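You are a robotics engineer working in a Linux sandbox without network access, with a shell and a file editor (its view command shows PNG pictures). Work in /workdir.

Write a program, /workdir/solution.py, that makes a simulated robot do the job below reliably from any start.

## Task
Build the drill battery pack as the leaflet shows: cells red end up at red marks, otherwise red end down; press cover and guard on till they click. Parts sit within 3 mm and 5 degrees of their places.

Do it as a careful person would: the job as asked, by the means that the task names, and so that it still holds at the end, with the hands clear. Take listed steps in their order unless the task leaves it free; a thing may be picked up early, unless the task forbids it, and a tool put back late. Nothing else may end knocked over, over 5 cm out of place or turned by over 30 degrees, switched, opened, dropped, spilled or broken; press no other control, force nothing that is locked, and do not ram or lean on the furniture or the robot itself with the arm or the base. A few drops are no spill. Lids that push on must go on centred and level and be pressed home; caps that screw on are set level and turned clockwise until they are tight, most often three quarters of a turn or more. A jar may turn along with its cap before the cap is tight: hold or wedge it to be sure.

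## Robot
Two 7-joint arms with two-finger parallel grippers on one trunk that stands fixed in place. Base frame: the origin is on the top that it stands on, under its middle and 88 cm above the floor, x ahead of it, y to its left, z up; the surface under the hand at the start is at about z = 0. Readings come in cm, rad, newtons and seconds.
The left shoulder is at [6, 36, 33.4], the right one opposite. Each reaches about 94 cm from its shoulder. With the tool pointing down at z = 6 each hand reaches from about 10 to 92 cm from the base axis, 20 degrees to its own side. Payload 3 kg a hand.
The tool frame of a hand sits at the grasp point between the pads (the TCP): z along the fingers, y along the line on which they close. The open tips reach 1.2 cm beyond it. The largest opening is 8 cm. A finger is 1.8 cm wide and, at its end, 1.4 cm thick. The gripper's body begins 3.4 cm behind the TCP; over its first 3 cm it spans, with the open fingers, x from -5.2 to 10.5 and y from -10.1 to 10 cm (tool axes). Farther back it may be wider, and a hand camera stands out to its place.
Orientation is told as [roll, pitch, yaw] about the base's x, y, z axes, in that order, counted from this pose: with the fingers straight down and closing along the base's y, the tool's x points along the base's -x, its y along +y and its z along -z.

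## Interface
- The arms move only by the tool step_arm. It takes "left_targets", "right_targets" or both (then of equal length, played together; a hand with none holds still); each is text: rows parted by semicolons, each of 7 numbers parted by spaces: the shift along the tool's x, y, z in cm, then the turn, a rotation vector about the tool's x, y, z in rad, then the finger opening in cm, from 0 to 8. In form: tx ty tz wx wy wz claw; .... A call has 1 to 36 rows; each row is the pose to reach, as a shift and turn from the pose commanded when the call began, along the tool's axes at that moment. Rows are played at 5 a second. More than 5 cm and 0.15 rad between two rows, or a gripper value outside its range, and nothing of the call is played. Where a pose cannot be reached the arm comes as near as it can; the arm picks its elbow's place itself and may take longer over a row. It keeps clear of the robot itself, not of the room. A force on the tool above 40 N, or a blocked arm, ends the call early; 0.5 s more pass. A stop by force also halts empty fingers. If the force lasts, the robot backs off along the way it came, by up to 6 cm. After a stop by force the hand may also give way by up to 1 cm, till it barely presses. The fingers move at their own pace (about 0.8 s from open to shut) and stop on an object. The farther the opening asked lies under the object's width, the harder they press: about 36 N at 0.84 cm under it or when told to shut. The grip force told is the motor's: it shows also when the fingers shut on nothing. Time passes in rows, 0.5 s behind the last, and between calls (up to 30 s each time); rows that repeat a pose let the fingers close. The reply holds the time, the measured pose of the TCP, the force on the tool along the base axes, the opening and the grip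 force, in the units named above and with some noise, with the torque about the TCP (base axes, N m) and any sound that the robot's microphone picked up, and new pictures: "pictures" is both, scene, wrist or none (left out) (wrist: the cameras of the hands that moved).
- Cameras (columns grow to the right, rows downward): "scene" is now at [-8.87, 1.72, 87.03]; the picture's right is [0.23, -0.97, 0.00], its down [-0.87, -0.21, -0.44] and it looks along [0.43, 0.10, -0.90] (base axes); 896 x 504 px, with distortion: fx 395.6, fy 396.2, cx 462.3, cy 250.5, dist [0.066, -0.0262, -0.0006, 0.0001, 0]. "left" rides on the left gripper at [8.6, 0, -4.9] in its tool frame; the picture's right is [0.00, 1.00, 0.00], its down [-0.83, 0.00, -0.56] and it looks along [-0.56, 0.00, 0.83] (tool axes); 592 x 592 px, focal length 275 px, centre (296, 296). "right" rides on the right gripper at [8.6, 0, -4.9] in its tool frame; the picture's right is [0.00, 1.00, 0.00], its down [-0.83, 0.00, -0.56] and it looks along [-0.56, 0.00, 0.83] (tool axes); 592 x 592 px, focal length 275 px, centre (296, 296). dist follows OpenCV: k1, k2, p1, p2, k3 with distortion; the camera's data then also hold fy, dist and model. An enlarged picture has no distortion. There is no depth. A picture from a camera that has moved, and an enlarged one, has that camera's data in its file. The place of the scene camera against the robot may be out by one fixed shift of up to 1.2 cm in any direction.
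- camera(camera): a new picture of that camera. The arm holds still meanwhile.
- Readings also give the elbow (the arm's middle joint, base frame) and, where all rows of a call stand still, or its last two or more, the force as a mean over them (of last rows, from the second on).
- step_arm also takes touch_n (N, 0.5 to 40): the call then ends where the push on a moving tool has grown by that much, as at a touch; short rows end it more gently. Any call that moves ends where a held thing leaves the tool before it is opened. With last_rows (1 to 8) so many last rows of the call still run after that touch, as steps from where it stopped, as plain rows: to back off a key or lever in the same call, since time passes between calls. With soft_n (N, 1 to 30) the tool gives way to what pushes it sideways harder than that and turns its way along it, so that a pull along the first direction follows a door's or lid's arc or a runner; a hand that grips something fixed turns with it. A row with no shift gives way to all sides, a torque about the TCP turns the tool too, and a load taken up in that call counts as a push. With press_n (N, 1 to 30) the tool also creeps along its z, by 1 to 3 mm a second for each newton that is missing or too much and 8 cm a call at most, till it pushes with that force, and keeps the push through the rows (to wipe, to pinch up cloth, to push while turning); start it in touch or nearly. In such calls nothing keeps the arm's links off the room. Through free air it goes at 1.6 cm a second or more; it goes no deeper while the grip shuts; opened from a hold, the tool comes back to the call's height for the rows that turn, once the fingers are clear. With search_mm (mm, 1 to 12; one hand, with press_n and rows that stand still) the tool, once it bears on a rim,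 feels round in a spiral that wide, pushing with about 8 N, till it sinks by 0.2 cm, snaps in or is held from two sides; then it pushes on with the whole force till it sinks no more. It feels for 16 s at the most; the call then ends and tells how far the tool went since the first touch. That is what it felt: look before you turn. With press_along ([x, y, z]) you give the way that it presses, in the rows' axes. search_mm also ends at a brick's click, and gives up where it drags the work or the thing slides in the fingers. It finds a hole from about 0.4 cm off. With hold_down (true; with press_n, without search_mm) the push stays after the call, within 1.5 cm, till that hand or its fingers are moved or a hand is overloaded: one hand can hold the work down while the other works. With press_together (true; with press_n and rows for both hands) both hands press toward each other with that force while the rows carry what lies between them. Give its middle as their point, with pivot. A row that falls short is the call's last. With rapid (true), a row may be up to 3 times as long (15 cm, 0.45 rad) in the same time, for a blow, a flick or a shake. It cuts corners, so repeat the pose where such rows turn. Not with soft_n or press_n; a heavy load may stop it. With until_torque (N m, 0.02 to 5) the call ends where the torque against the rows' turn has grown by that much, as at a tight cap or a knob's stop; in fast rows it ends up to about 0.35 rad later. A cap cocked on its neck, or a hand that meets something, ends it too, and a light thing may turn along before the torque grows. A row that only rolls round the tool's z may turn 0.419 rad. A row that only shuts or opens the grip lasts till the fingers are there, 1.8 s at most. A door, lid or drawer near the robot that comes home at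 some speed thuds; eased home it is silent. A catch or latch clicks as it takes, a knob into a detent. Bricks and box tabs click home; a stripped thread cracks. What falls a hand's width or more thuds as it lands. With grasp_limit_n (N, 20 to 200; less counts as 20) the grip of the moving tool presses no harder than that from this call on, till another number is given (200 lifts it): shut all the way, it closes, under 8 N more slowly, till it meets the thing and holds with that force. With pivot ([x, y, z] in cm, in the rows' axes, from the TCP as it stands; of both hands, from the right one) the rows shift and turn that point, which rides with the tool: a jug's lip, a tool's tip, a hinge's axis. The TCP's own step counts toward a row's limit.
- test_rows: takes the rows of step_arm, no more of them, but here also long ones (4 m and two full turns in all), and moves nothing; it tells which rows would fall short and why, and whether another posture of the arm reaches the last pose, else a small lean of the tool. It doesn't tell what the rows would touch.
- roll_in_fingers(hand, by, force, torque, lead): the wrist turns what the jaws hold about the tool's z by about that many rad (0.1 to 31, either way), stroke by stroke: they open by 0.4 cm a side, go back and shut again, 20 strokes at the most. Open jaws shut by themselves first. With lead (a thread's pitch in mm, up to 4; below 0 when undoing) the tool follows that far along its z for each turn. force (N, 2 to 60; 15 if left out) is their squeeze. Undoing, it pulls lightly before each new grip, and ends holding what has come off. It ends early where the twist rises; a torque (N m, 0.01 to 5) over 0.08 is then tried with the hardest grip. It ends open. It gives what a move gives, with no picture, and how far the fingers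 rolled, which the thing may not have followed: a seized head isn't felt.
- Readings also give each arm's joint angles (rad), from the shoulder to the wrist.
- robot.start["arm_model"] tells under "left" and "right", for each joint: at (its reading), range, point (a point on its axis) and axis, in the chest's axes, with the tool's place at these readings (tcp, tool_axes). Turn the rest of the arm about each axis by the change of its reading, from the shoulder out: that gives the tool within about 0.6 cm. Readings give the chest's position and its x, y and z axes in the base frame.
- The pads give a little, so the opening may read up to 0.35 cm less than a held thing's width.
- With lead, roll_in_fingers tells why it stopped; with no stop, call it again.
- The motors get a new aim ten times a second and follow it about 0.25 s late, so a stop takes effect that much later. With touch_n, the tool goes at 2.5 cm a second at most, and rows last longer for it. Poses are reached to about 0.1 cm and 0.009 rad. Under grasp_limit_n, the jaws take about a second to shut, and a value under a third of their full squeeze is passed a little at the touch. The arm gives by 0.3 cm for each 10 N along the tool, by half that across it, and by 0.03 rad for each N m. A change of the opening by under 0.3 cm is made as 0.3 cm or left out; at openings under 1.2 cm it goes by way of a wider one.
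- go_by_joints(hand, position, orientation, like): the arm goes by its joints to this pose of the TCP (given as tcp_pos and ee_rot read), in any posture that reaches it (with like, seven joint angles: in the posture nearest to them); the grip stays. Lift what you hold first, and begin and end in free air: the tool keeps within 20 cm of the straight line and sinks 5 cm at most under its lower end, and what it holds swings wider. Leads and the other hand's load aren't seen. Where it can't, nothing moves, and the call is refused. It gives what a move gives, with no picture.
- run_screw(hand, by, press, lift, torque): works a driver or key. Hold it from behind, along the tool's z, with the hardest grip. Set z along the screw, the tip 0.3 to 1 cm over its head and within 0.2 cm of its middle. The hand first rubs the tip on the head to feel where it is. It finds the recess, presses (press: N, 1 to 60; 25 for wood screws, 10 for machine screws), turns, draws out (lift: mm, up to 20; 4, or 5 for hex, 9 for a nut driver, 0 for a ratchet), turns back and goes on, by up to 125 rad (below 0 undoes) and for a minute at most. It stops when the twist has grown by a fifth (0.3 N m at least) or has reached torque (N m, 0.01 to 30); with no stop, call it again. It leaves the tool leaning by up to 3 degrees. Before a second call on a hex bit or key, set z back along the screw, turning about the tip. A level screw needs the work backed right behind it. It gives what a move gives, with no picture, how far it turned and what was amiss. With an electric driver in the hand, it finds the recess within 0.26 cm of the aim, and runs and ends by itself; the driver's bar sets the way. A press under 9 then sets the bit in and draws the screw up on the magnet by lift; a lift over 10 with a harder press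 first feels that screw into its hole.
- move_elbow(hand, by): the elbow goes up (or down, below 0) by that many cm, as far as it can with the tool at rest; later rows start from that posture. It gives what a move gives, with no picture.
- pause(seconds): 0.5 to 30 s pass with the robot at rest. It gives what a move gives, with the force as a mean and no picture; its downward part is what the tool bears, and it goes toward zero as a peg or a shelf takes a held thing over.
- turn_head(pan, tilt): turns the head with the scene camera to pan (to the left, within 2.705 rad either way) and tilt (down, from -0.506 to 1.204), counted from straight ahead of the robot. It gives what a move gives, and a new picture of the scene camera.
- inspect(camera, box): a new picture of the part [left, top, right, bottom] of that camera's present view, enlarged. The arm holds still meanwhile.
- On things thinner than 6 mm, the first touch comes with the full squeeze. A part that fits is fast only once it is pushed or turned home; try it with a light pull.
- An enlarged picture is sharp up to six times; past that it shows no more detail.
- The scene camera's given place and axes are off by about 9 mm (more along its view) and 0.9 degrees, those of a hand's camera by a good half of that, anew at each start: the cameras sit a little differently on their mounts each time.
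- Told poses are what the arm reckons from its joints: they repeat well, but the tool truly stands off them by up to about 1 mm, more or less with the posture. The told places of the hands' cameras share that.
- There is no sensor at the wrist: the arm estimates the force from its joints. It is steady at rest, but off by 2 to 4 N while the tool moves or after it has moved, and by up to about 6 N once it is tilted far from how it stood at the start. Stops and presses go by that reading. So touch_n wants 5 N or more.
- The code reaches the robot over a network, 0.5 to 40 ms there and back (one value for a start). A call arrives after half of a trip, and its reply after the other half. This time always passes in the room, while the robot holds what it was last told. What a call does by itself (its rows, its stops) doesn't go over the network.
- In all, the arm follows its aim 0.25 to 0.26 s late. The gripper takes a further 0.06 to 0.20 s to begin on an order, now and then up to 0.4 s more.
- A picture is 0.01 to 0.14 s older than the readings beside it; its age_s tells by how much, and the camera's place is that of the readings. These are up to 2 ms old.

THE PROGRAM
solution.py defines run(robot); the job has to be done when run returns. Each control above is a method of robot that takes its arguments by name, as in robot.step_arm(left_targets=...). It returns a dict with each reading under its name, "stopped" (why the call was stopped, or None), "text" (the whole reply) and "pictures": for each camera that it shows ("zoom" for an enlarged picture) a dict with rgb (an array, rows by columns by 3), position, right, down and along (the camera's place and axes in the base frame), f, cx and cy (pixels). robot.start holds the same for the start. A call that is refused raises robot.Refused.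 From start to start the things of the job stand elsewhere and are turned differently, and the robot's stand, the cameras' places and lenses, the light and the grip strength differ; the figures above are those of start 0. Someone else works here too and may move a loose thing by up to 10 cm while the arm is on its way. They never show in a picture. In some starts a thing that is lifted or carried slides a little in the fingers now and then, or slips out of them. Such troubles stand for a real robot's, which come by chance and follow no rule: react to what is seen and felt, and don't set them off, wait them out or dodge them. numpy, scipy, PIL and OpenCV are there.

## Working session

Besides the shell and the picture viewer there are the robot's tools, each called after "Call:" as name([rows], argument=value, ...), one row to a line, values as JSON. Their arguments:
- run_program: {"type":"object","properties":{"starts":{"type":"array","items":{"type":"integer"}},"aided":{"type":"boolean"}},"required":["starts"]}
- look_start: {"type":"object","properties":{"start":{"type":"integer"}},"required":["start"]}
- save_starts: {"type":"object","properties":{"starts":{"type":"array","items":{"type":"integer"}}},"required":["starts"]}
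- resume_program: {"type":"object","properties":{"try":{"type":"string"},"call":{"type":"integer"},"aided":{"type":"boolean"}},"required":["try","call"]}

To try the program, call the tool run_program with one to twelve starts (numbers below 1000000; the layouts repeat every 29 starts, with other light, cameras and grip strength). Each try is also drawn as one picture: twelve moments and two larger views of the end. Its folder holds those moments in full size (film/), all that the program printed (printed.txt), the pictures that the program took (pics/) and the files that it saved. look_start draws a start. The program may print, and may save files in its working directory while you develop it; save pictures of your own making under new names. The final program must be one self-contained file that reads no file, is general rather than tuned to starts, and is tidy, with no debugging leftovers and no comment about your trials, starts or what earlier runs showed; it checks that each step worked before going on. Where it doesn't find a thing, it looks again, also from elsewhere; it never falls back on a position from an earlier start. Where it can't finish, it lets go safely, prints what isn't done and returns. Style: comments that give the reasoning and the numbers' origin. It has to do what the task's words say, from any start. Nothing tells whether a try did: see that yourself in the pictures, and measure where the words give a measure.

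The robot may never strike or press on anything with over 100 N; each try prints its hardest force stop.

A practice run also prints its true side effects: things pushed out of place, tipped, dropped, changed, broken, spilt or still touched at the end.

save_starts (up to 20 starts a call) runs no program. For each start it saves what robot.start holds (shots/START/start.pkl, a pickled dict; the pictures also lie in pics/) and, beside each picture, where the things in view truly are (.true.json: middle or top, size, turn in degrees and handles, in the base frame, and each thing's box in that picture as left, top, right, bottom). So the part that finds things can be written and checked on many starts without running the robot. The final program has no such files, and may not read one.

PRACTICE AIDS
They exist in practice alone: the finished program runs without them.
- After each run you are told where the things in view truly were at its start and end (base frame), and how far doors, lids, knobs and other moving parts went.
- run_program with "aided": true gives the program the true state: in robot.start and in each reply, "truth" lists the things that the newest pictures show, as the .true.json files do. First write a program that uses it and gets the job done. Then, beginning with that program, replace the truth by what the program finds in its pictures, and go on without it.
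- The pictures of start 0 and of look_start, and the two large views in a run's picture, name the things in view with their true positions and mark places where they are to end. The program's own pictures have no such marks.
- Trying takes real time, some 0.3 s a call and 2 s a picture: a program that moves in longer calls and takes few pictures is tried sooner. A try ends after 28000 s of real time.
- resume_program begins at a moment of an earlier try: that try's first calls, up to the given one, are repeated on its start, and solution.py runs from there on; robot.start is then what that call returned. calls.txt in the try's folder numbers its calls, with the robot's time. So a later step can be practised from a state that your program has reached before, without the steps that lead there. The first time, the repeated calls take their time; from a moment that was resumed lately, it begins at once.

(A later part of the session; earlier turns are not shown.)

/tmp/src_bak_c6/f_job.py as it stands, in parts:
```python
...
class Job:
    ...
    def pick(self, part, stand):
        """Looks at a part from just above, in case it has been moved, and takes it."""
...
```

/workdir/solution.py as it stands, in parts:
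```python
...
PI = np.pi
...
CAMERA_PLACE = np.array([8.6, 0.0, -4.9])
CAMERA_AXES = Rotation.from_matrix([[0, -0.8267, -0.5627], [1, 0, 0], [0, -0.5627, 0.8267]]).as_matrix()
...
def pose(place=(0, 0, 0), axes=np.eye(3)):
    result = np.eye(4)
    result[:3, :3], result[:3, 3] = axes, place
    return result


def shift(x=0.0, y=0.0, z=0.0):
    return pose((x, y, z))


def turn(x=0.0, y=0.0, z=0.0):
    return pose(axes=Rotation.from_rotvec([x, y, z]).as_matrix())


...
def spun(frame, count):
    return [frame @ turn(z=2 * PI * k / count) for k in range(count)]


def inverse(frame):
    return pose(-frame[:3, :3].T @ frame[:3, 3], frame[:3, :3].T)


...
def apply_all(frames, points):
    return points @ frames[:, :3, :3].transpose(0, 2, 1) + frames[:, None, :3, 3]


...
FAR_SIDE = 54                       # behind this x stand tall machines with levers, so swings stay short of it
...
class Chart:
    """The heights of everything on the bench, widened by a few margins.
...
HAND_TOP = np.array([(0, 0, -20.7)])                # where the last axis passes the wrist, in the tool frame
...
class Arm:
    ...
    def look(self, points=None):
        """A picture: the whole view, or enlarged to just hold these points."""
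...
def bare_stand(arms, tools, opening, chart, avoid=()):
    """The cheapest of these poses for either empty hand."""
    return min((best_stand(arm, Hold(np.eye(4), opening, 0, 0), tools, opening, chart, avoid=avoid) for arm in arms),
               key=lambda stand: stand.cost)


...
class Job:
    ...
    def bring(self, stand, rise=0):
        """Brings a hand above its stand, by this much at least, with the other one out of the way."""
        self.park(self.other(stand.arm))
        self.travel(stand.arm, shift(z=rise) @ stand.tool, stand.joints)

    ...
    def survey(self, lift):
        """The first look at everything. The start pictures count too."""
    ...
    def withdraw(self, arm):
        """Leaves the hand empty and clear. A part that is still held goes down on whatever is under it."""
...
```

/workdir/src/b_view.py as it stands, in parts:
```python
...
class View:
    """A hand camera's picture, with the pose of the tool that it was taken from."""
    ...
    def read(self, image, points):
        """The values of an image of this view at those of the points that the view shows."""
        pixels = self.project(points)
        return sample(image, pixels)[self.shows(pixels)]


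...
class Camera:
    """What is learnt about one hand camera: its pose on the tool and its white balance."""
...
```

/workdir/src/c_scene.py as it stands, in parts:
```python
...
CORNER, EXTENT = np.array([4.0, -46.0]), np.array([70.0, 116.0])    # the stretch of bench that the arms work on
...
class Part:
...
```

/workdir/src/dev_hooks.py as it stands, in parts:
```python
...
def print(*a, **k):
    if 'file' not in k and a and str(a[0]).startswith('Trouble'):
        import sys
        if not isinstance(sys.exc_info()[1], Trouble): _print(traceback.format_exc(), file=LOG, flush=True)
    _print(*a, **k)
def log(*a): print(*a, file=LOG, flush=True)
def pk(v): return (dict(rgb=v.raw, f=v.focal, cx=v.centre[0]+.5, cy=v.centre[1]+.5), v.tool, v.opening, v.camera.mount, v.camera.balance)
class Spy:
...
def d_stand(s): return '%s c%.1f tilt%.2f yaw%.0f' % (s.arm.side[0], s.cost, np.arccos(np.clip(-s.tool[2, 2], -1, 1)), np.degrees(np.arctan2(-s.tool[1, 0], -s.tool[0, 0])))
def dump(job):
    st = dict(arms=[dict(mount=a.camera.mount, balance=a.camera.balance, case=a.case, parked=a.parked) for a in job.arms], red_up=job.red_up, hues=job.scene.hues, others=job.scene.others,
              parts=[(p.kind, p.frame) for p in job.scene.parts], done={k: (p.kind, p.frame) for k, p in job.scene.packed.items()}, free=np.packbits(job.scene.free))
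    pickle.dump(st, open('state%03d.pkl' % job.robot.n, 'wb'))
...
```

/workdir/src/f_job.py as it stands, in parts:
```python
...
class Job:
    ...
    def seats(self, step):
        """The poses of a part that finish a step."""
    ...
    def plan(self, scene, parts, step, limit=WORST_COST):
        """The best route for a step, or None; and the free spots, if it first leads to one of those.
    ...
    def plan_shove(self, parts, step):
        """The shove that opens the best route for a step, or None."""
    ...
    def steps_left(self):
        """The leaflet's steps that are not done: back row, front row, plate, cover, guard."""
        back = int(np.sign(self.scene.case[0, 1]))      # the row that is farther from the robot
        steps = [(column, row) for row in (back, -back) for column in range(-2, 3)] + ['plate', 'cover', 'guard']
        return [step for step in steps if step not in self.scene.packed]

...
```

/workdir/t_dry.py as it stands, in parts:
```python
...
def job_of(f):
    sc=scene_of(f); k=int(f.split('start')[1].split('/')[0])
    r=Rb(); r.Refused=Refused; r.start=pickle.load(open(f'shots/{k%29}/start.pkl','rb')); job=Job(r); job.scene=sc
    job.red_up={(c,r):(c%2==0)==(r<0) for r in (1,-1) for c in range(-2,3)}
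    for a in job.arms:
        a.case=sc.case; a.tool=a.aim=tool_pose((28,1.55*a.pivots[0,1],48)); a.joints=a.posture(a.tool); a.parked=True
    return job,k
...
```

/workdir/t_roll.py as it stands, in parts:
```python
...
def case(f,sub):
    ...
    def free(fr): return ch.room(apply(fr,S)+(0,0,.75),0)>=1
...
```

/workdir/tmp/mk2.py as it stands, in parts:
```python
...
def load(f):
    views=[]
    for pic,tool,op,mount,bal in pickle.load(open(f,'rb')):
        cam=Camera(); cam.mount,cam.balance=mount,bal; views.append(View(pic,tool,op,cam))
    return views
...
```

```bash
cd /workdir && cat src/dev_hooks.py; cat src/dev_sv2.py; ls runs/046_start351/pics | tail -30; cat build.sh
```

```text
# ======== dev hooks
import pickle, time, traceback
np.set_printoptions(precision=3, suppress=True, linewidth=200)
LOG = open('log.txt', 'w')
_print = print
def print(*a, **k):
    if 'file' not in k and a and str(a[0]).startswith('Trouble'):
        import sys
        if not isinstance(sys.exc_info()[1], Trouble): _print(traceback.format_exc(), file=LOG, flush=True)
    _print(*a, **k)
def log(*a): print(*a, file=LOG, flush=True)
def pk(v): return (dict(rgb=v.raw, f=v.focal, cx=v.centre[0]+.5, cy=v.centre[1]+.5), v.tool, v.opening, v.camera.mount, v.camera.balance)
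class Spy:
    def __init__(s, r): s.r, s.n, s.t, s.pics = r, 0, 0, 0
    def __getattr__(s, name):
        a = getattr(s.r, name)
        if name in ('start', 'Refused'): return a
        def f(**k):
            s.n += 1
            try: r = a(**k)
            except s.r.Refused as e:
                s.n -= 1; log('  %s REFUSED %s' % (name, str(e)[:100]), k.get('hand'), np.round(k.get('position', 0), 1), np.round(k.get('orientation', 0), 2), np.round(k.get('like', 0), 1)); raise
            s.t = r.get('time', s.t)
            odd = [l for l in r['text'].split('\n') if not l.startswith(('left_', 'right_', 'time', 'chest', 'head', 'truth', 'left joints allow', 'right joints allow', 'hardest', 'stops so far', 'every row'))]
            if name in ('step_arm', 'go_by_joints'):
                h = k.get('hand') or ('left' if 'left_targets' in k else 'right')
                log('  #%d %.1f %s %s' % (s.n, s.t, name[:4], h[0]), np.round(r[h+'_tcp_pos'], 2), 'o%.2f' % r[h+'_opening'], 'F', r[h+'_contact_force'], 'q', np.round(r[h+'_joint angles'], 1), {x: y for x, y in k.items() if x.endswith(('_n', '_mm'))} or '', ' | '.join(odd)[:700 if 'press_n' in k else 200])
            elif name == 'test_rows' and odd: log('  #%d' % s.n, name, ' | '.join(odd)[:200])
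            elif name != 'test_rows': log('  #%d %s' % (s.n, name))
            return r
        return f
def wrap(cls, name, before=None, after=None):
    old = getattr(cls, name)
    def f(s, *a, **k):
        if before: before(s, *a)
        r = old(s, *a, **k)
        if after: after(s, r, *a)
        return r
    setattr(cls, name, f)
def d_stand(s): return '%s c%.1f tilt%.2f yaw%.0f' % (s.arm.side[0], s.cost, np.arccos(np.clip(-s.tool[2, 2], -1, 1)), np.degrees(np.arctan2(-s.tool[1, 0], -s.tool[0, 0])))
def dump(job):
    st = dict(arms=[dict(mount=a.camera.mount, balance=a.camera.balance, case=a.case, parked=a.parked) for a in job.arms], red_up=job.red_up, hues=job.scene.hues, others=job.scene.others,
              parts=[(p.kind, p.frame) for p in job.scene.parts], done={k: (p.kind, p.frame) for k, p in job.scene.packed.items()}, free=np.packbits(job.scene.free))
    pickle.dump(st, open('state%03d.pkl' % job.robot.n, 'wb'))
wrap(Job, 'do', lambda s, step: (log('STEP', step, 'after call', s.robot.n, 'cpu %.0f' % time.process_time()), dump(s) if step in ((-2, 1), 'plate', 'cover', 'guard') else 0))
wrap(Job, 'fetch', lambda s, r: log(' route %.1f' % r.cost, r.part.kind, r.part.frame[:3, 3].round(1), r.part.frame[:3, 2].round(2), d_stand(r.pick), 'gap', r.pick.hold.gap, '->', d_stand(r.place)))
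wrap(Job, 'shove', lambda s, part, stand, move: log(' SHOVE', part.kind, part.frame[:3, 3], d_stand(stand), stand.tool[:3, 3], stand.tool[:3, 1], move))
wrap(Job, 'set_aside', lambda s, *a: log(' ASIDE'))
wrap(Job, 'confirm', lambda s, *a: LAST.update(share=0, n=0), lambda s, r, arm, part: log('  confirm %.2f (%d)' % (LAST['share'], LAST['n']), LAST['frame'][:3, 3]-s.seats(part.kind)[0][:3, 3]))
wrap(Job, 'press_home', None, lambda s, r, *a: log('  press_home', r))
wrap(Job, 'find_parts', lambda s, views, known: pickle.dump([pk(v) for v in views], open('views%03d.pkl' % s.robot.n, 'wb')), lambda s, r, views, known: log(' found', r, [(p.kind[:2], *p.frame[:2, 3].round(1).tolist(), round(float(p.frame[2, 2]), 2)) for p in s.scene.parts]))
wrap(Job, 'calibrate', None, lambda s, r, arm, lift: log(' cal', arm.side, arm.case[:3, 3], heading(arm.case), between(pose(CAMERA_PLACE, CAMERA_AXES), arm.camera.mount)))
wrap(Scene, 'refit', None, lambda s, r, view, part: log('  refit %.2f' % r[1], r[0][:3, 3]-part.frame[:3, 3], between(part.frame, r[0])[3:]))
_fit = fit_part
LAST = {}
def fit_part(views, kind, *a, **k):
    r = _fit(views, kind, *a, **k); LAST['share'] = max(LAST.get('share', 0), r[1]); LAST['n'] = LAST.get('n', 0)+1; LAST['view'] = views[-1] if views else None; LAST['frame'] = r[0]; return r
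def _held_before(s, viewer, holder): LAST.update(hold=holder.hold.frame, share=0, n=0)
def _held(s, r, viewer, holder):
    log('  held %.2f (%d)' % (LAST['share'], LAST['n']), holder.hold.frame[:3, 3]-LAST['hold'][:3, 3], Rotation.from_matrix(holder.hold.frame[:3, :3]@LAST['hold'][:3, :3].T).as_rotvec())
    if holder.load.kind != 'cell' or LAST['share'] < .75: pickle.dump((pk(LAST['view']), holder.load.kind, holder.tool@holder.hold.frame), open('held%03d.pkl' % s.robot.n, 'wb'))
wrap(Job, 'find_held', _held_before, _held)
wrap(Job, 'lower', None, lambda s, r, arm, tool: log('  lowered %.2f' % r, between(tool, arm.tool)))
wrap(Arm, 'push', None, lambda s, r, *a: log('  pushed', r, 'part z %.2f' % ((s.tool@(s.hold.frame if s.hold else np.eye(4)))[2, 3]-s.case[2, 3]), s.reply[s.side+'_torque']))
_shown = shown
def _cc(s):
    def shown2(*a):
        r = _shown(*a); LAST['cc'].append(round(float(r), 2)); return r
    LAST['cc'] = []; globals()['shown'] = shown2
def _cc2(s, r): globals()['shown'] = _shown; log('  cells', LAST['cc'], len(r))
wrap(Job, 'check_cells', _cc, _cc2)
_init = Trouble.__init__
def _tr(s, *a): log(' TROUBLE', *a); Exception.__init__(s, *a)
Trouble.__init__ = _tr
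STATE = None
def restore(job, st):
    for a, e in zip(job.arms, st['arms']): a.camera.mount, a.camera.balance, a.case, a.parked = e['mount'], e['balance'], e['case'], e['parked']
    sc = job.scene = Scene(job.right.case); job.red_up = st['red_up']; sc.hues, sc.others = st['hues'], st['others']
    sc.free = np.unpackbits(st['free'])[:sc.free.size].reshape(sc.free.shape).astype(bool)
    sc.parts = [Part(*p) for p in st['parts']]; sc.packed = {k: Part(*p) for k, p in st['done'].items()}
_run = run
def run(robot):
    try: _run(Spy(robot))
    except Exception: log(traceback.format_exc()); raise
    log('END cpu %.0f' % time.process_time())

def resumed(robot, start, state):
    full = pickle.load(open('/workdir/shots/%d/start.pkl' % (start % 29), 'rb'))
    log('start keys', [k for k in full if k not in robot.start], list(robot.start['pictures']))
    for k in full: robot.start.setdefault(k, full[k])
    robot.start['pictures'] = full['pictures']
    job = Job(Spy(robot)); restore(job, pickle.load(open('/workdir/runs/' + state, 'rb')))
    return job

def run(robot):
    try:
        job = Job(Spy(robot)); job.survey(); dump(job); log('END cpu %.0f' % time.process_time())
    except Exception: log(traceback.format_exc()); raise
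506_left.json
506_left.png
508_left.json
508_left.png
510_left.json
510_left.png
516_right.json
516_right.png
520_zoom.json
520_zoom.png
522_right.json
522_right.png
524_right.json
524_right.png
526_right.json
526_right.png
528_right.json
528_right.png
530_right.json
530_right.png
536_left.json
536_left.png
538_left.json
538_left.png
540_left.json
540_left.png
542_left.json
542_left.png
547_right.json
547_right.png
#!/bin/bash
# build.sh [dev files...] ; no argument = final
cd /workdir; cat src/[a-f]_*.py "$@" > solution.py; python -c "import ast;ast.parse(open('solution.py').read())"; wc -l solution.py
```

```bash
cd /workdir && cat > src/dev_sv3.py <<'E'

def run(robot):
    try:
        job = Job(Spy(robot)); job.survey(); dump(job); out = []
        cy = job.scene.case[1, 3]
        for y in (-12, 0, 12, 24, 36, 48, 60):
            for x in (34, 46) if y % 24 == 0 else (46, 34):
                eyes = spun(shift(x, cy + y, 44) @ turn(x=PI), 8)
                tools = eyes @ inverse(pose(CAMERA_PLACE, CAMERA_AXES))
                tools = tools[apply_all(tools, HAND_TOP)[:, 0, 0] < FAR_SIDE - 10]
                stand = bare_stand(job.arms, tools, 8, Chart(job.scene))
                log('eye', x, cy + y, stand.arm and d_stand(stand))
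                if stand.arm:
                    try: job.bring(stand); out.append((x, cy + y, pk(stand.arm.look())))
                    except Trouble as t: log('trouble', t)
        pickle.dump(out, open('eyes.pkl', 'wb'))
        for a in job.arms: job.withdraw(a)
        log('END cpu %.0f' % time.process_time())
    except Exception: log(traceback.format_exc()); raise
E
./build.sh src/dev_hooks.py src/dev_sv3.py; for k in 351 306 312 235 199; do python - <<E
import json,glob
f=glob.glob('/workdir/shots/%d/pics/*scene*.true.json'%($k%29))[0]
t=json.load(open(f)); t=t if isinstance(t,list) else t.get('things',t)
print($k,$k%29,[(x.get('name'),x.get('middle') or x.get('top'),x.get('size')) for x in t if 'cell' not in x.get('name','')][:20])
E
done | cut -c1-1500 | head -3
```

```text
2203 solution.py
351 3 [('link plate', None, [15.4, 6.8, 4.5]), ('pack cover', None, [17.1, 8.3, 7.2]), ('contact guard', None, [3.4, 3.0, 1.5]), ('tire inflator air chuck', None, [2.5, 2.5, 3.6]), ('tire inflator plug', None, [2.8, 3.2, 3.4]), ('ball pressurizer cap', None, [8.6, 8.6, 1.8])]
306 16 [('link plate', None, [15.4, 6.8, 4.5]), ('pack cover', None, [17.1, 8.3, 7.2]), ('contact guard', None, [3.4, 3.0, 1.5]), ('tire inflator plug', None, [2.8, 3.2, 3.4]), ('hydraulic press ram', None, None), ('tire inflator air chuck', None, [2.5, 2.5, 3.6])]
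312 22 [('link plate', None, [15.4, 6.8, 4.5]), ('pack cover', None, [17.1, 8.3, 7.2]), ('contact guard', None, [3.4, 3.0, 1.5]), ('tire inflator plug', None, [2.8, 3.2, 3.4]), ('tire inflator air chuck', None, [2.5, 2.5, 3.6]), ('hydraulic press ram', None, None)]
```

Call:
run_program(starts=[351,306,199], aided=true)

```text
start 351: the program crashed; ended at 0 s after 0 calls; force stops 0; side effects: none; picture: runs/047_start351/film.png
truly, at the start (base frame, cm): pack cell middle [32.3, 44.8, 3.1], turned -90.0 degrees; pack cell middle [32.3, 39.6, 3.1], turned 90.0 degrees; pack cell middle [32.3, 34.4, 3.1], turned -90.0 degrees; pack cell middle [32.3, 29.2, 3.1], turned -90.0 degrees; pack cell middle [32.3, 24.0, 3.1], turned 90.0 degrees; pack cell middle [38.5, 44.8, 3.1], turned -90.0 degrees; pack cell middle [38.5, 39.6, 3.1], turned -90.0 degrees; pack cell middle [38.5, 34.4, 3.1], turned 90.0 degrees; pack cell middle [38.5, 29.2, 3.1], turned 90.0 degrees; pack cell middle [36.4, 20.0, 3.1], turned -80.0 degrees; link plate middle [22.8, -16.3, 3.2], turned 88.0 degrees; pack cover middle [37.9, -6.1, 4.5], turned 83.0 degrees; contact guard middle [44.5, 13.7, 1.3], turned -65.0 degrees; tire inflator plug middle [69.7, 15.0, 20.0], turned -90.0 degrees; tire inflator air chuck middle [54.0, 2.0, 14.3], turned -90.0 degrees; tire inflator middle [53.8, 10.0, 8.2], turned -90.0 degrees
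truly, at the end (base frame, cm): pack cell middle [32.3, 44.8, 3.1], turned -90.0 degrees; pack cell middle [32.3, 39.6, 3.1], turned 90.0 degrees; pack cell middle [32.3, 34.4, 3.1], turned -90.0 degrees; pack cell middle [32.3, 29.2, 3.1], turned -90.0 degrees; pack cell middle [32.3, 24.0, 3.1], turned 90.0 degrees; pack cell middle [38.5, 44.8, 3.1], turned -90.0 degrees; pack cell middle [38.5, 39.6, 3.1], turned -90.0 degrees; pack cell middle [38.5, 34.4, 3.1], turned 90.0 degrees; pack cell middle [38.5, 29.2, 3.1], turned 90.0 degrees; pack cell middle [36.4, 20.0, 3.1], turned -80.0 degrees; link plate middle [22.8, -16.3, 3.2], turned 88.0 degrees; pack cover middle [37.9, -6.1, 4.5], turned 83.0 degrees; contact guard middle [44.5, 13.7, 1.3], turned -65.0 degrees; tire inflator plug middle [69.7, 15.0, 20.0], turned -90.0 degrees; tire inflator air chuck middle [54.0, 2.0, 14.3], turned -90.0 degrees; tire inflator middle [53.8, 10.0, 8.2], turned -90.0 degrees
Traceback (most recent call last):
  File "solution.py", line 2188, in run
    job = Job(Spy(robot)); job.survey(); dump(job); out = []
                           ~~~~~~~~~~^^
TypeError: Job.survey() missing 1 required positional argument: 'lift'

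start 306: the program crashed; ended at 0 s after 0 calls; force stops 0; side effects: none; picture: runs/047_start306/film.png
truly, at the start (base frame, cm): pack cell middle [32.3, 44.8, 3.1], turned -90.0 degrees; pack cell middle [32.3, 39.6, 3.1], turned 90.0 degrees; pack cell middle [32.3, 34.4, 3.1], turned -90.0 degrees; pack cell middle [32.3, 29.2, 3.1], turned -90.0 degrees; pack cell middle [32.3, 24.0, 3.1], turned 90.0 degrees; pack cell middle [30.3, 49.4, 2.2], turned -75.0 degrees; pack cell middle [38.5, 39.6, 3.1], turned -90.0 degrees; pack cell middle [38.5, 34.4, 3.1], turned 90.0 degrees; pack cell middle [38.5, 29.2, 3.1], turned 90.0 degrees; pack cell middle [39.9, 16.2, 3.1], turned 126.0 degrees; link plate middle [22.5, -16.1, 3.2], turned 126.0 degrees; pack cover middle [37.4, -9.2, 4.5], turned -90.0 degrees; contact guard middle [23.2, 0.3, 1.7], turned 170.0 degrees; tire inflator air chuck middle [54.0, 2.0, 14.3], turned -90.0 degrees; tire inflator plug middle [69.7, 15.0, 20.0], turned -90.0 degrees; hydraulic press ram middle [57.0, 72.0, 26.8], slid to 0.0 (shut 0.0, open 7.0)
truly, at the end (base frame, cm): pack cell middle [32.3, 44.8, 3.1], turned -90.0 degrees; pack cell middle [32.3, 39.6, 3.1], turned 90.0 degrees; pack cell middle [32.3, 34.4, 3.1], turned -90.0 degrees; pack cell middle [32.3, 29.2, 3.1], turned -90.0 degrees; pack cell middle [32.3, 24.0, 3.1], turned 90.0 degrees; pack cell middle [30.3, 49.4, 2.2], turned -75.0 degrees; pack cell middle [38.5, 39.6, 3.1], turned -90.0 degrees; pack cell middle [38.5, 34.4, 3.1], turned 90.0 degrees; pack cell middle [38.5, 29.2, 3.1], turned 90.0 degrees; pack cell middle [39.9, 16.2, 3.1], turned 126.0 degrees; link plate middle [22.5, -16.1, 3.2], turned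 126.0 degrees; pack cover middle [37.4, -9.2, 4.5], turned -90.0 degrees; contact guard middle [23.2, 0.3, 1.7], turned 170.0 degrees; tire inflator air chuck middle [54.0, 2.0, 14.3], turned -90.0 degrees; tire inflator plug middle [69.7, 15.0, 20.0], turned -90.0 degrees; hydraulic press ram middle [57.0, 72.0, 26.8], slid to 0.0 (shut 0.0, open 7.0)
truly, parts that move: hydraulic press ram slides from 0 (shut) to 70 (open) mm: 0 at the start, 0 to 0 on the way, 0 at the end
Traceback (most recent call last):
  File "solution.py", line 2188, in run
    job = Job(Spy(robot)); job.survey(); dump(job); out = []
                           ~~~~~~~~~~^^
TypeError: Job.survey() missing 1 required positional argument: 'lift'

start 199: the program crashed; ended at 0 s after 0 calls; force stops 0; side effects: none; picture: runs/047_start199/film.png
truly, at the start (base frame, cm): pack cell middle [36.7, 48.7, 2.2], turned -85.0 degrees; pack cell middle [32.3, 39.6, 3.1], turned 90.0 degrees; pack cell middle [32.3, 34.4, 3.1], turned -90.0 degrees; pack cell middle [32.3, 29.2, 3.1], turned -90.0 degrees; pack cell middle [32.3, 24.0, 3.1], turned 90.0 degrees; pack cell middle [38.5, 44.8, 3.1], turned -90.0 degrees; pack cell middle [38.5, 39.6, 3.1], turned -90.0 degrees; pack cell middle [38.5, 34.4, 3.1], turned 90.0 degrees; pack cell middle [38.5, 29.2, 3.1], turned 90.0 degrees; pack cell middle [38.4, 17.6, 3.1], turned 168.0 degrees; link plate middle [21.0, -11.4, 3.2], turned -132.0 degrees; pack cover middle [37.4, -9.2, 4.5], turned -90.0 degrees; contact guard middle [35.7, 8.8, 1.7], turned -61.0 degrees; tire inflator air chuck middle [54.0, 2.0, 14.3], turned -90.0 degrees; ball pressurizer cap middle [65.0, 37.0, 22.8], turned 90.0 degrees;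 hydraulic press ram middle [57.0, 72.0, 26.8], slid to 0.0 (shut 0.0, open 7.0)
truly, at the end (base frame, cm): pack cell middle [36.7, 48.7, 2.2], turned -85.0 degrees; pack cell middle [32.3, 39.6, 3.1], turned 90.0 degrees; pack cell middle [32.3, 34.4, 3.1], turned -90.0 degrees; pack cell middle [32.3, 29.2, 3.1], turned -90.0 degrees; pack cell middle [32.3, 24.0, 3.1], turned 90.0 degrees; pack cell middle [38.5, 44.8, 3.1], turned -90.0 degrees; pack cell middle [38.5, 39.6, 3.1], turned -90.0 degrees; pack cell middle [38.5, 34.4, 3.1], turned 90.0 degrees; pack cell middle [38.5, 29.2, 3.1], turned 90.0 degrees; pack cell middle [38.4, 17.6, 3.1], turned 168.0 degrees; link plate middle [21.0, -11.4, 3.2], turned -132.0 degrees; pack cover middle [37.4, -9.2, 4.5], turned -90.0 degrees; contact guard middle [35.7, 8.8, 1.7], turned -61.0 degrees; tire inflator air chuck middle [54.0, 2.0, 14.3], turned -90.0 degrees; ball pressurizer cap middle [65.0, 37.0, 22.8], turned 90.0 degrees; hydraulic press ram middle [57.0, 72.0, 26.8], slid to 0.0 (shut 0.0, open 7.0)
truly, parts that move: hydraulic press ram slides from 0 (shut) to 70 (open) mm: 0 at the start, 0 to 0 on the way, 0 at the end
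Traceback (most recent call last):
  File "solution.py", line 2188, in run
    job = Job(Spy(robot)); job.survey(); dump(job); out = []
                           ~~~~~~~~~~^^
TypeError: Job.survey() missing 1 required positional argument: 'lift'
```

```bash
cd /workdir && sed -i 's/job.survey();/job.survey(0);/' src/dev_sv3.py src/dev_sv2.py && ./build.sh src/dev_hooks.py src/dev_sv3.py && grep -n "def bring(" -A12 src/f_job.py && grep -n "def survey" -A26 src/f_job.py
```

```text
2203 solution.py
152:    def bring(self, stand, rise=0):
153-        """Brings a hand above its stand, by this much at least, with the other one out of the way."""
154-        self.park(self.other(stand.arm))
155-        self.travel(stand.arm, shift(z=rise) @ stand.tool, stand.joints)
156-
157-    # -- looking
158-
159-    def visit(self, arm, spot, origin, lift=0):
160-        """Goes to a looking place; returns whether it could."""
161-        x, y, z, yaw, pitch = spot
162-        self.park(self.other(arm))
163-        try:
164-            self.travel(arm, tool_pose((origin[0] + x, origin[1] + y, z + lift), yaw, pitch))
207:    def survey(self, lift):
208-        """The first look at everything. The start pictures count too."""
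209-        for arm in self.arms:
210-            arm.case, arm.camera = None, Camera()
211-        views = [arm.view(self.robot.start['pictures'][arm.side]) for arm in self.arms
212-                 if length(arm.tool[:3, 3] - self.robot.start[arm.side + '_tcp_pos']) < 0.01]
213-        for arm in self.arms:                           # straight back, away from the machines
214-            if arm.aim[0, 3] > 40:
215-                arm.glide(shift(x=38 - arm.aim[0, 3]) @ arm.aim, pace=4)
216-        for arm in (self.left, self.right):
217-            views += self.calibrate(arm, lift)
218-        self.scene = Scene(self.right.case)
219-        self.find_parts(views, [])
220-
221-    def find_parts(self, views, known):
222-        """Finds the loose parts anew, other than the known ones; returns whether none is missing."""
223-        scene = self.scene
224-        scene.parts = list(known)
225-        for kind, count in COUNTS.items():
226-            scene.find(views, kind, count - sum(part.kind == kind for part in [*scene.packed.values(), *known]))
227-        scene.carve(views)
228-        return len(scene.parts) + len(scene.packed) == sum(COUNTS.values())
229-
230-    def check_cells(self):
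231-        """Sees from above which pockets are filled rightly, and returns the cells that are upside down."""
232-        arm, wrong = self.right, []
233-        if not self.visit(arm, TOP_VIEW, arm.case[:2, 3]):
```

Call:
run_program(starts=[351,306,341], aided=true)

```text
start 351: the program ran to its end; ended at 155 s after 81 calls; force stops 0; side effects: none; picture: runs/048_start351/film.png
truly, at the start (base frame, cm): pack cell middle [32.3, 44.8, 3.1], turned -90.0 degrees; pack cell middle [32.3, 39.6, 3.1], turned 90.0 degrees; pack cell middle [32.3, 34.4, 3.1], turned -90.0 degrees; pack cell middle [32.3, 29.2, 3.1], turned -90.0 degrees; pack cell middle [32.3, 24.0, 3.1], turned 90.0 degrees; pack cell middle [38.5, 44.8, 3.1], turned -90.0 degrees; pack cell middle [38.5, 39.6, 3.1], turned -90.0 degrees; pack cell middle [38.5, 34.4, 3.1], turned 90.0 degrees; pack cell middle [38.5, 29.2, 3.1], turned 90.0 degrees; pack cell middle [36.4, 20.0, 3.1], turned -80.0 degrees; link plate middle [22.8, -16.3, 3.2], turned 88.0 degrees; pack cover middle [37.9, -6.1, 4.5], turned 83.0 degrees; contact guard middle [44.5, 13.7, 1.3], turned -65.0 degrees; tire inflator plug middle [69.7, 15.0, 20.0], turned -90.0 degrees; tire inflator air chuck middle [54.0, 2.0, 14.3], turned -90.0 degrees; tire inflator middle [53.8, 10.0, 8.2], turned -90.0 degrees
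truly, at the end (base frame, cm): pack cell middle [32.3, 44.8, 3.1], turned -90.0 degrees; pack cell middle [32.3, 39.6, 3.1], turned 90.0 degrees; pack cell middle [32.3, 34.4, 3.1], turned -90.0 degrees; pack cell middle [32.3, 29.2, 3.1], turned -90.0 degrees; pack cell middle [32.3, 24.0, 3.1], turned 90.0 degrees; pack cell middle [38.5, 44.8, 3.1], turned -90.0 degrees; pack cell middle [38.5, 39.6, 3.1], turned -90.0 degrees; pack cell middle [38.5, 34.4, 3.1], turned 90.0 degrees; pack cell middle [38.5, 29.2, 3.1], turned 90.0 degrees; pack cell middle [36.4, 20.0, 3.1], turned -80.0 degrees; link plate middle [22.8, -16.3, 3.2], turned 88.0 degrees; pack cover middle [37.9, -6.1, 4.5], turned 83.0 degrees; contact guard middle [44.5, 13.7, 1.3], turned -65.0 degrees; arbor press lever middle [59.9, -37.3, 35.0], turned to -0.0 degrees (shut 0.0, open 110.0); hydraulic press ram middle [57.0, 72.0, 26.8], slid to 0.0 (shut 0.0, open 7.0); bench vise moving jaw middle [34.0, -73.4, 8.7], slid to 0.0 (shut -4.0, open 5.9)
truly, parts that move: tire inflator pressure dial turns from 0 (shut) to 120 (open) degrees: 0 at the start, 0 to 0 on the way, 0 at the end; tire inflator start button slides from 0 (shut) to 4 (open) mm: -0 at the start, -0 to -0 on the way, -0 at the end; hydraulic press ram slides from 0 (shut) to 70 (open) mm: 0 at the start, 0 to 0 on the way, 0 at the end; arbor press lever turns from 0 (shut) to 110 (open) degrees: -0 at the start, -0 to -0 on the way, -0 at the end; bench vise moving jaw slides from -40 (shut) to 59 (open) mm: 0 at the start, 0 to 0 on the way, 0 at the end

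start 306: the program ran to its end; ended at 152 s after 86 calls; force stops 0; side effects: none; picture: runs/048_start306/film.png
truly, at the start (base frame, cm): pack cell middle [32.3, 44.8, 3.1], turned -90.0 degrees; pack cell middle [32.3, 39.6, 3.1], turned 90.0 degrees; pack cell middle [32.3, 34.4, 3.1], turned -90.0 degrees; pack cell middle [32.3, 29.2, 3.1], turned -90.0 degrees; pack cell middle [32.3, 24.0, 3.1], turned 90.0 degrees; pack cell middle [30.3, 49.4, 2.2], turned -75.0 degrees; pack cell middle [38.5, 39.6, 3.1], turned -90.0 degrees; pack cell middle [38.5, 34.4, 3.1], turned 90.0 degrees; pack cell middle [38.5, 29.2, 3.1], turned 90.0 degrees; pack cell middle [39.9, 16.2, 3.1], turned 126.0 degrees; link plate middle [22.5, -16.1, 3.2], turned 126.0 degrees; pack cover middle [37.4, -9.2, 4.5], turned -90.0 degrees; contact guard middle [23.2, 0.3, 1.7], turned 170.0 degrees; tire inflator air chuck middle [54.0, 2.0, 14.3], turned -90.0 degrees; tire inflator plug middle [69.7, 15.0, 20.0], turned -90.0 degrees; hydraulic press ram middle [57.0, 72.0, 26.8], slid to 0.0 (shut 0.0, open 7.0)
truly, at the end (base frame, cm): pack cell middle [32.3, 44.8, 3.1], turned -90.0 degrees; pack cell middle [32.3, 39.6, 3.1], turned 90.0 degrees; pack cell middle [32.3, 34.4, 3.1], turned -90.0 degrees; pack cell middle [32.3, 29.2, 3.1], turned -90.0 degrees; pack cell middle [32.3, 24.0, 3.1], turned 90.0 degrees; pack cell middle [30.3, 49.4, 2.2], turned -75.0 degrees; pack cell middle [38.5, 39.6, 3.1], turned -90.0 degrees; pack cell middle [38.5, 34.4, 3.1], turned 90.0 degrees; pack cell middle [38.5, 29.2, 3.1], turned 90.0 degrees; pack cell middle [39.9, 16.2, 3.1], turned 126.0 degrees; link plate middle [22.5, -16.1, 3.2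], turned 126.0 degrees; pack cover middle [37.4, -9.2, 4.5], turned -90.0 degrees; contact guard middle [23.2, 0.3, 1.7], turned 170.0 degrees; arbor press lever middle [59.9, -37.3, 35.0], turned to -0.0 degrees (shut 0.0, open 110.0); hydraulic press ram middle [57.0, 72.0, 26.8], slid to 0.0 (shut 0.0, open 7.0); bench vise moving jaw middle [34.0, -73.4, 8.7], slid to 0.0 (shut -4.0, open 5.9)
truly, parts that move: hydraulic press ram slides from 0 (shut) to 70 (open) mm: 0 at the start, 0 to 0 on the way, 0 at the end; tire inflator pressure dial turns from 0 (shut) to 120 (open) degrees: 0 at the start, 0 to 0 on the way, 0 at the end; arbor press lever turns from 0 (shut) to 110 (open) degrees: -0 at the start, -0 to -0 on the way, -0 at the end; tire inflator start button slides from 0 (shut) to 4 (open) mm: -0 at the start, -0 to -0 on the way, -0 at the end; bench vise moving jaw slides from -40 (shut) to 59 (open) mm: 0 at the start, 0 to 0 on the way, 0 at the end

start 341: the program ran to its end; ended at 154 s after 83 calls; force stops 0; side effects: none; picture: runs/048_start341/film.png
truly, at the start (base frame, cm): pack cell middle [36.0, 49.3, 2.2], turned 142.0 degrees; pack cell middle [32.3, 39.6, 3.1], turned 90.0 degrees; pack cell middle [32.3, 34.4, 3.1], turned -90.0 degrees; pack cell middle [32.3, 29.2, 3.1], turned -90.0 degrees; pack cell middle [32.3, 24.0, 3.1], turned 90.0 degrees; pack cell middle [38.5, 44.8, 3.1], turned -90.0 degrees; pack cell middle [38.5, 39.6, 3.1], turned -90.0 degrees; pack cell middle [38.5, 34.4, 3.1], turned 90.0 degrees; pack cell middle [38.5, 29.2, 3.1], turned 90.0 degrees; pack cell middle [35.0, 16.8, 3.1], turned 157.0 degrees; link plate middle [23.7, -4.5, 3.2], turned 33.0 degrees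; pack cover middle [37.4, -9.2, 4.5], turned -90.0 degrees; contact guard middle [42.7, 8.7, 1.7], turned 60.0 degrees; tire inflator air chuck middle [54.0, 2.0, 14.3], turned -90.0 degrees; tire inflator plug middle [69.7, 15.0, 20.0], turned -90.0 degrees; tire inflator middle [53.8, 10.0, 8.2], turned -90.0 degrees
truly, at the end (base frame, cm): pack cell middle [36.0, 49.3, 2.2], turned 142.0 degrees; pack cell middle [32.3, 39.6, 3.1], turned 90.0 degrees; pack cell middle [32.3, 34.4, 3.1], turned -90.0 degrees; pack cell middle [32.3, 29.2, 3.1], turned -90.0 degrees; pack cell middle [32.3, 24.0, 3.1], turned 90.0 degrees; pack cell middle [38.5, 44.8, 3.1], turned -90.0 degrees; pack cell middle [38.5, 39.6, 3.1], turned -90.0 degrees; pack cell middle [38.5, 34.4, 3.1], turned 90.0 degrees; pack cell middle [38.5, 29.2, 3.1], turned 90.0 degrees; pack cell middle [35.0, 16.8, 3.1], turned 157.0 degrees; link plate middle [23.7, -4.5, 3.2], turned 33.0 degrees; pack cover middle [37.4, -9.2, 4.5], turned -90.0 degrees; contact guard middle [42.7, 8.7, 1.7], turned 60.0 degrees; arbor press lever middle [59.9, -37.3, 35.0], turned to -0.0 degrees (shut 0.0, open 110.0); hydraulic press ram middle [57.0, 72.0, 26.8], slid to 0.0 (shut 0.0, open 7.0); bench vise moving jaw middle [34.0, -73.4, 8.7], slid to 0.0 (shut -4.0, open 5.9)
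truly, parts that move: hydraulic press ram slides from 0 (shut) to 70 (open) mm: 0 at the start, 0 to 0 on the way, 0 at the end; tire inflator pressure dial turns from 0 (shut) to 120 (open) degrees: 0 at the start, 0 to 0 on the way, 0 at the end; tire inflator start button slides from 0 (shut) to 4 (open) mm: -0 at the start, -0 to -0 on the way, -0 at the end; arbor press lever turns from 0 (shut) to 110 (open) degrees: -0 at the start, -0 to -0 on the way, -0 at the end; bench vise moving jaw slides from -40 (shut) to 59 (open) mm: 0 at the start, 0 to 0 on the way, 0 at the end
```

```bash
cd /workdir && cp bak/final_A.py solution.py; ls runs/048_start351/*.pkl; grep '^eye\|trouble' runs/048_start351/log.txt; grep -n "def scene_of" -A16 t_*.py | head -30; grep -n "def unpk\|def vw\|def mkview" -A6 t_*.py | head -30; sed -n '/^class View/,/def region/p' src/b_view.py | head -70; sed -n '/^def bare_wood/,/^$/p' src/*.py; grep -n "LEVELS\|CORNER\|FAR_SIDE =" src/*.py | head
```

```text
runs/048_start351/eyes.pkl
runs/048_start351/state040.pkl
runs/048_start351/views040.pkl
eye 46 0.9934272667116275 r c0.2 tilt0.60 yaw-180
eye 34 0.9934272667116275 r c0.1 tilt0.60 yaw135
eye 34 12.993427266711628 l c0.1 tilt0.60 yaw-90
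eye 46 12.993427266711628 l c0.1 tilt0.60 yaw-135
eye 46 24.993427266711628 l c0.1 tilt0.60 yaw-135
eye 34 24.993427266711628 l c0.1 tilt0.60 yaw-90
eye 34 36.99342726671163 l c0.1 tilt0.60 yaw-90
eye 46 36.99342726671163 r c0.2 tilt0.60 yaw-135
eye 46 48.99342726671163 l c1.2 tilt0.60 yaw135
eye 34 48.99342726671163 l c0.0 tilt0.60 yaw90
eye 34 60.99342726671163 l c0.0 tilt0.60 yaw90
eye 46 60.99342726671163 l c0.5 tilt0.60 yaw-135
eye 46 72.99342726671162 l c1.0 tilt0.60 yaw-135
eye 34 72.99342726671162 l c0.1 tilt0.60 yaw135
t_meet.py:5:def scene_of(f):
t_meet.py-6-    st=pickle.load(open(f,'rb')); sc=Scene(st['arms'][0]['case']); sc.others=np.pad(st['others'],((0,sc.shape[0]-len(st['others'])),(0,0)),'edge'); sc.parts=[Part(*p) for p in st['parts']]; sc.packed={k:Part(*p) for k,p in st['done'].items()}; return sc
t_meet.py-7-if __name__=='__main__':
t_meet.py-8-  R,L=arms_for(17); sc=scene_of('runs/016_start17/state039.pkl')
t_meet.py-9-  print(L.low,L.high,R.low,R.high)
t_meet.py-10-  L.hold=cell_hold(False); L.aim=tool_pose((41.8,43.5,4.7),np.radians(-106))
t_meet.py-11-  hub=tool_pose((34,16.2,38)); q0=L.posture(hub)
t_meet.py-12-  for g,t in meetings(L,R,Chart(sc))[:8]:
t_meet.py-13-    path=np.linspace(q0,g.joints,20); T=L.forward(path)[0]
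t_meet.py-14-    print('%.1f %.1f'%(g.cost,t.cost),g.joints.round(1),t.joints.round(1),'x',g.tool[:3,0].round(1),'z',g.tool[:3,2].round(1),'minz %.1f'%T[:,2,3].min(),Rotation.from_matrix(g.tool[:3,:3]@DOWN).as_euler('xyz').round(2))
t_held.py:2:def unpk(t):
t_held.py-3-    cam=Camera(); cam.mount,cam.balance=t[3],t[4]; return View(t[0],t[1],t[2],cam)
t_held.py-4-def held(f):
t_held.py-5-    v,kind,frame=pickle.load(open(f,'rb')); return unpk(v),kind,frame
t_held.py-6-if __name__=='__main__':
t_held.py-7-    v,kind,frame=held(sys.argv[1])
t_held.py-8-    im=draw(v,kind,frame,k=1.5)
class View:
    """A hand camera's picture, with the pose of the tool that it was taken from."""

    def __init__(self, picture, tool, opening, camera):
        self.raw = picture['rgb']
        self.focal = float(picture['f'])
        self.centre = np.array([picture['cx'], picture['cy']]) - 0.5    # arrays count from a pixel's middle
        self.tool, self.opening, self.camera = tool, opening, camera
        self.cache = {}

    @property
    def frame(self):
        return self.tool @ self.camera.mount

    def pixels(self, local):
        return local[..., :2] / np.maximum(local[..., 2:], 0.3) * self.focal + self.centre

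    def project(self, points):
        return self.pixels(apply(inverse(self.frame), points))

    def colours(self, pixels):
        return sample(self.raw, pixels) * self.camera.balance

    def layer(self, name):
        """The tint of the whole picture. It is kept as bytes, for a survey has many layers of many views."""
        if name not in self.cache:
            layer = tint(self.raw * self.camera.balance, name)
            if name != 'dark':                          # in the case's pockets the grain takes on all colours
                layer = layer * ramp(self.raw.max(2), 22, 40)
            if name == 'cell':                          # its grey contacts lie next to its colours
                near = cv2.dilate(cv2.blur(layer, (3, 3)), np.ones((21, 21))) > 0.7
                layer = np.maximum(layer, near * self.layer('grey') * (1 - self.layer('dark')))
            self.cache[name] = np.uint8(255 * layer + 0.5)
        return self.cache[name] / np.float32(255)

    def hue(self):
        """The logarithms of red to green and of green to blue."""
        return -np.diff(np.log(cv2.blur(self.raw * self.camera.balance, (2, 2)) + 6), axis=2)

    def region(self, points):
def bare_wood(view, on_board, bench, board):
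    """Where a picture shows the bench or the board, given their hues.

src/c_scene.py:5:CORNER, EXTENT = np.array([4.0, -46.0]), np.array([70.0, 116.0])    # the stretch of bench that the arms work on
src/c_scene.py:6:FAR_SIDE = 54                       # behind this x stand tall machines with levers, so swings stay short of it
src/c_scene.py:49:            sums[:, :, level] += view.to_grid(image, CORNER, VOXEL, shape, level * VOXEL)
src/c_scene.py:53:    return np.argwhere(lumps > 0.3) * VOXEL + (*CORNER, 0), lumps[lumps > 0.3]
src/c_scene.py:124:    LEVELS = np.r_[0.25:10:0.25, 10:18.1:1]             # close together where the hand passes
src/c_scene.py:130:        self.places = CORNER + self.GRAIN * np.indices(self.shape).transpose(1, 2, 0)
src/c_scene.py:131:        self.free = np.tile(self.inside(BOARD, self.places), (len(self.LEVELS), 1, 1))    # the board holds only the job
src/c_scene.py:252:            for z, free in zip(self.LEVELS, self.free):
src/c_scene.py:253:                free |= view.to_grid(clear, CORNER, self.GRAIN, self.shape, z) > 0
src/c_scene.py:254:        tops = np.r_[0, self.LEVELS[:0:-1]]             # by the highest level that is filled, counted from above
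```

```bash
cd /workdir && cat > t_eyes.py <<'E'
from t_dry import *
def unpk(t):
    cam=Camera(); cam.mount,cam.balance=t[3],t[4]; return View(t[0],t[1],t[2],cam)
import re
_src=open('src/c_scene.py').read()
def real_carve():
    ns=dict(globals()); exec(_src,ns); return ns['Scene'].carve
CARVE=real_carve()
def full(d):
    f=sorted(glob.glob(d+'/state*.pkl'))[0]
    job,k=job_of(f); st=pickle.load(open(f,'rb')); sc=job.scene; sc.hues=st['hues']
    sc.free=np.unpackbits(st['free'])[:sc.free.size].reshape(sc.free.shape).astype(bool)
    CARVE(sc,[]); return job,[(x,y,unpk(v)) for x,y,v in pickle.load(open(d+'/eyes.pkl','rb'))]
def hm(sc,K=1):
    H=sc.others; im=cv2.applyColorMap(np.uint8(np.clip(H/25,0,1)*255),cv2.COLORMAP_JET).copy(); im[H==0]=255
    im[(H>0)&~sc.free[4]]//=2
    for x in range(10,80,10): im[min(int((x-CORNER[0])/.15),len(im)-1)]=128
    for y in range(-40,70,10): im[:,int((y-CORNER[1])/.15)]=128
    return cv2.resize(im[::-1,::-1][:,:560],None,fx=K,fy=K,interpolation=cv2.INTER_NEAREST)
if __name__=='__main__':
    rows=[]
    for d in sys.argv[1:]:
        job,E=full(d); sc=job.scene; a=hm(sc); CARVE(sc,[v for x,y,v in E if x==46]); b=hm(sc); CARVE(sc,[v for x,y,v in E]); rows.append(np.hstack([a,b,hm(sc)]))
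    cv2.imwrite('tmp/a.png',np.vstack(rows))
E
time python t_eyes.py runs/048_start351 runs/048_start306
```

```text
real	0m10.692s
user	0m12.380s
sys	0m0.738s
```

View /workdir/tmp/a.png

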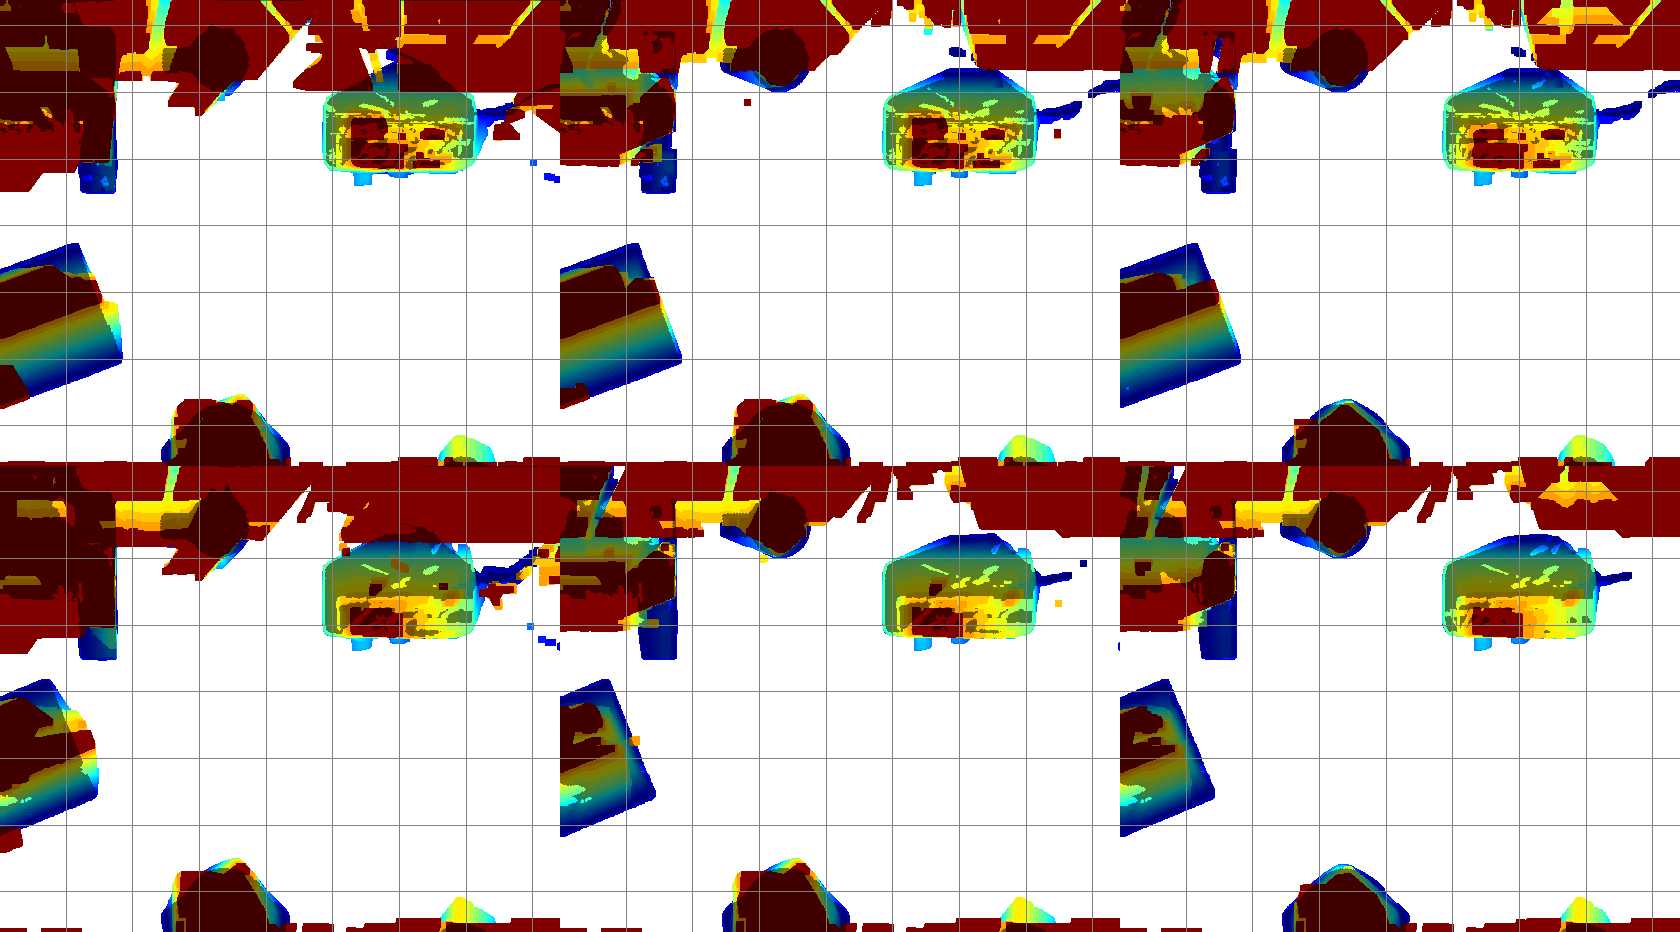

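```bash
cd /workdir && cat > t_eyes2.py <<'E'
from t_eyes import *
Job.look_down_on=lambda s,p: None
def desc(s):
    z=s.tool[:3,2]; return '%s c%.1f tilt%.2f yaw%.0f tcp %s'%(s.arm.side[0].upper(),s.cost,np.arccos(np.clip(-z[2],-1,1)),np.degrees(np.arctan2(-s.tool[1,0],-s.tool[0,0])),s.tool[:3,3].round(1))
def last_cell(job):
    sc=job.scene; steps=job.steps_left(); cells=[p for p in sc.parts if p.kind=='cell']
    for st in steps[:9]:
        sc.parts.remove(cells.pop()); sc.packed[st]=Part('cell',job.seats(st)[0])
    return cells[0],steps[9]
def attempt(job,part,step):
    t0=time.time(); route,spots=job.plan(job.scene,[part],step)
    if route: return 'route %.1f %s gap %.1f %s %.0fs'%(route.cost,desc(route.pick),route.pick.hold.gap,bool(spots),time.time()-t0)
    sh=job.plan_shove([part],step)
    return ('shove %s move %s'%(desc(sh[1]),sh[2].round(1)) if sh else 'NONE')+' %.0fs'%(time.time()-t0)
if __name__=='__main__':
  for k in sys.argv[1:]:
    fr=[f for kd,f in pickle.load(open(f'tmp/st/start{k}/state.pkl','rb'))['parts'] if kd=='cell']; fr=max(fr,key=lambda f:f[0,3])
    job,E=full(f'runs/048_start{k}'); sc=job.scene; part,step=last_cell(job); part.frame=fr; print(k,fr[:3,3].round(1),fr[:3,2].round(2))
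    keep=sc.parts; sc.parts=[]
    CARVE(sc,[v for x,y,v in E if x==46 and abs(y-fr[1,3])<19]); sc.parts=keep; print('  3 views',attempt(job,part,step),flush=True)
    sc.parts=[]; CARVE(sc,[v for x,y,v in E]); sc.parts=keep; print('  all',attempt(job,part,step),flush=True)
E
(timeout 500 python t_eyes2.py 351 > tmp/e1.txt 2>&1 & timeout 500 python t_eyes2.py 306 > tmp/e2.txt 2>&1; wait); cat tmp/e1.txt tmp/e2.txt
```

```text
351 [58.7 38.7  1. ] [ 0.37  0.93 -0.  ]
  3 views NONE 19s
  all shove L c5.2 tilt0.53 yaw-30 tcp [57.6 37.9  2. ] move [-1.8 -3.   0. ] 91s
306 [52.1 50.7  1.1] [ 0.88 -0.48  0.  ]
  3 views NONE 42s
  all NONE 95s
```

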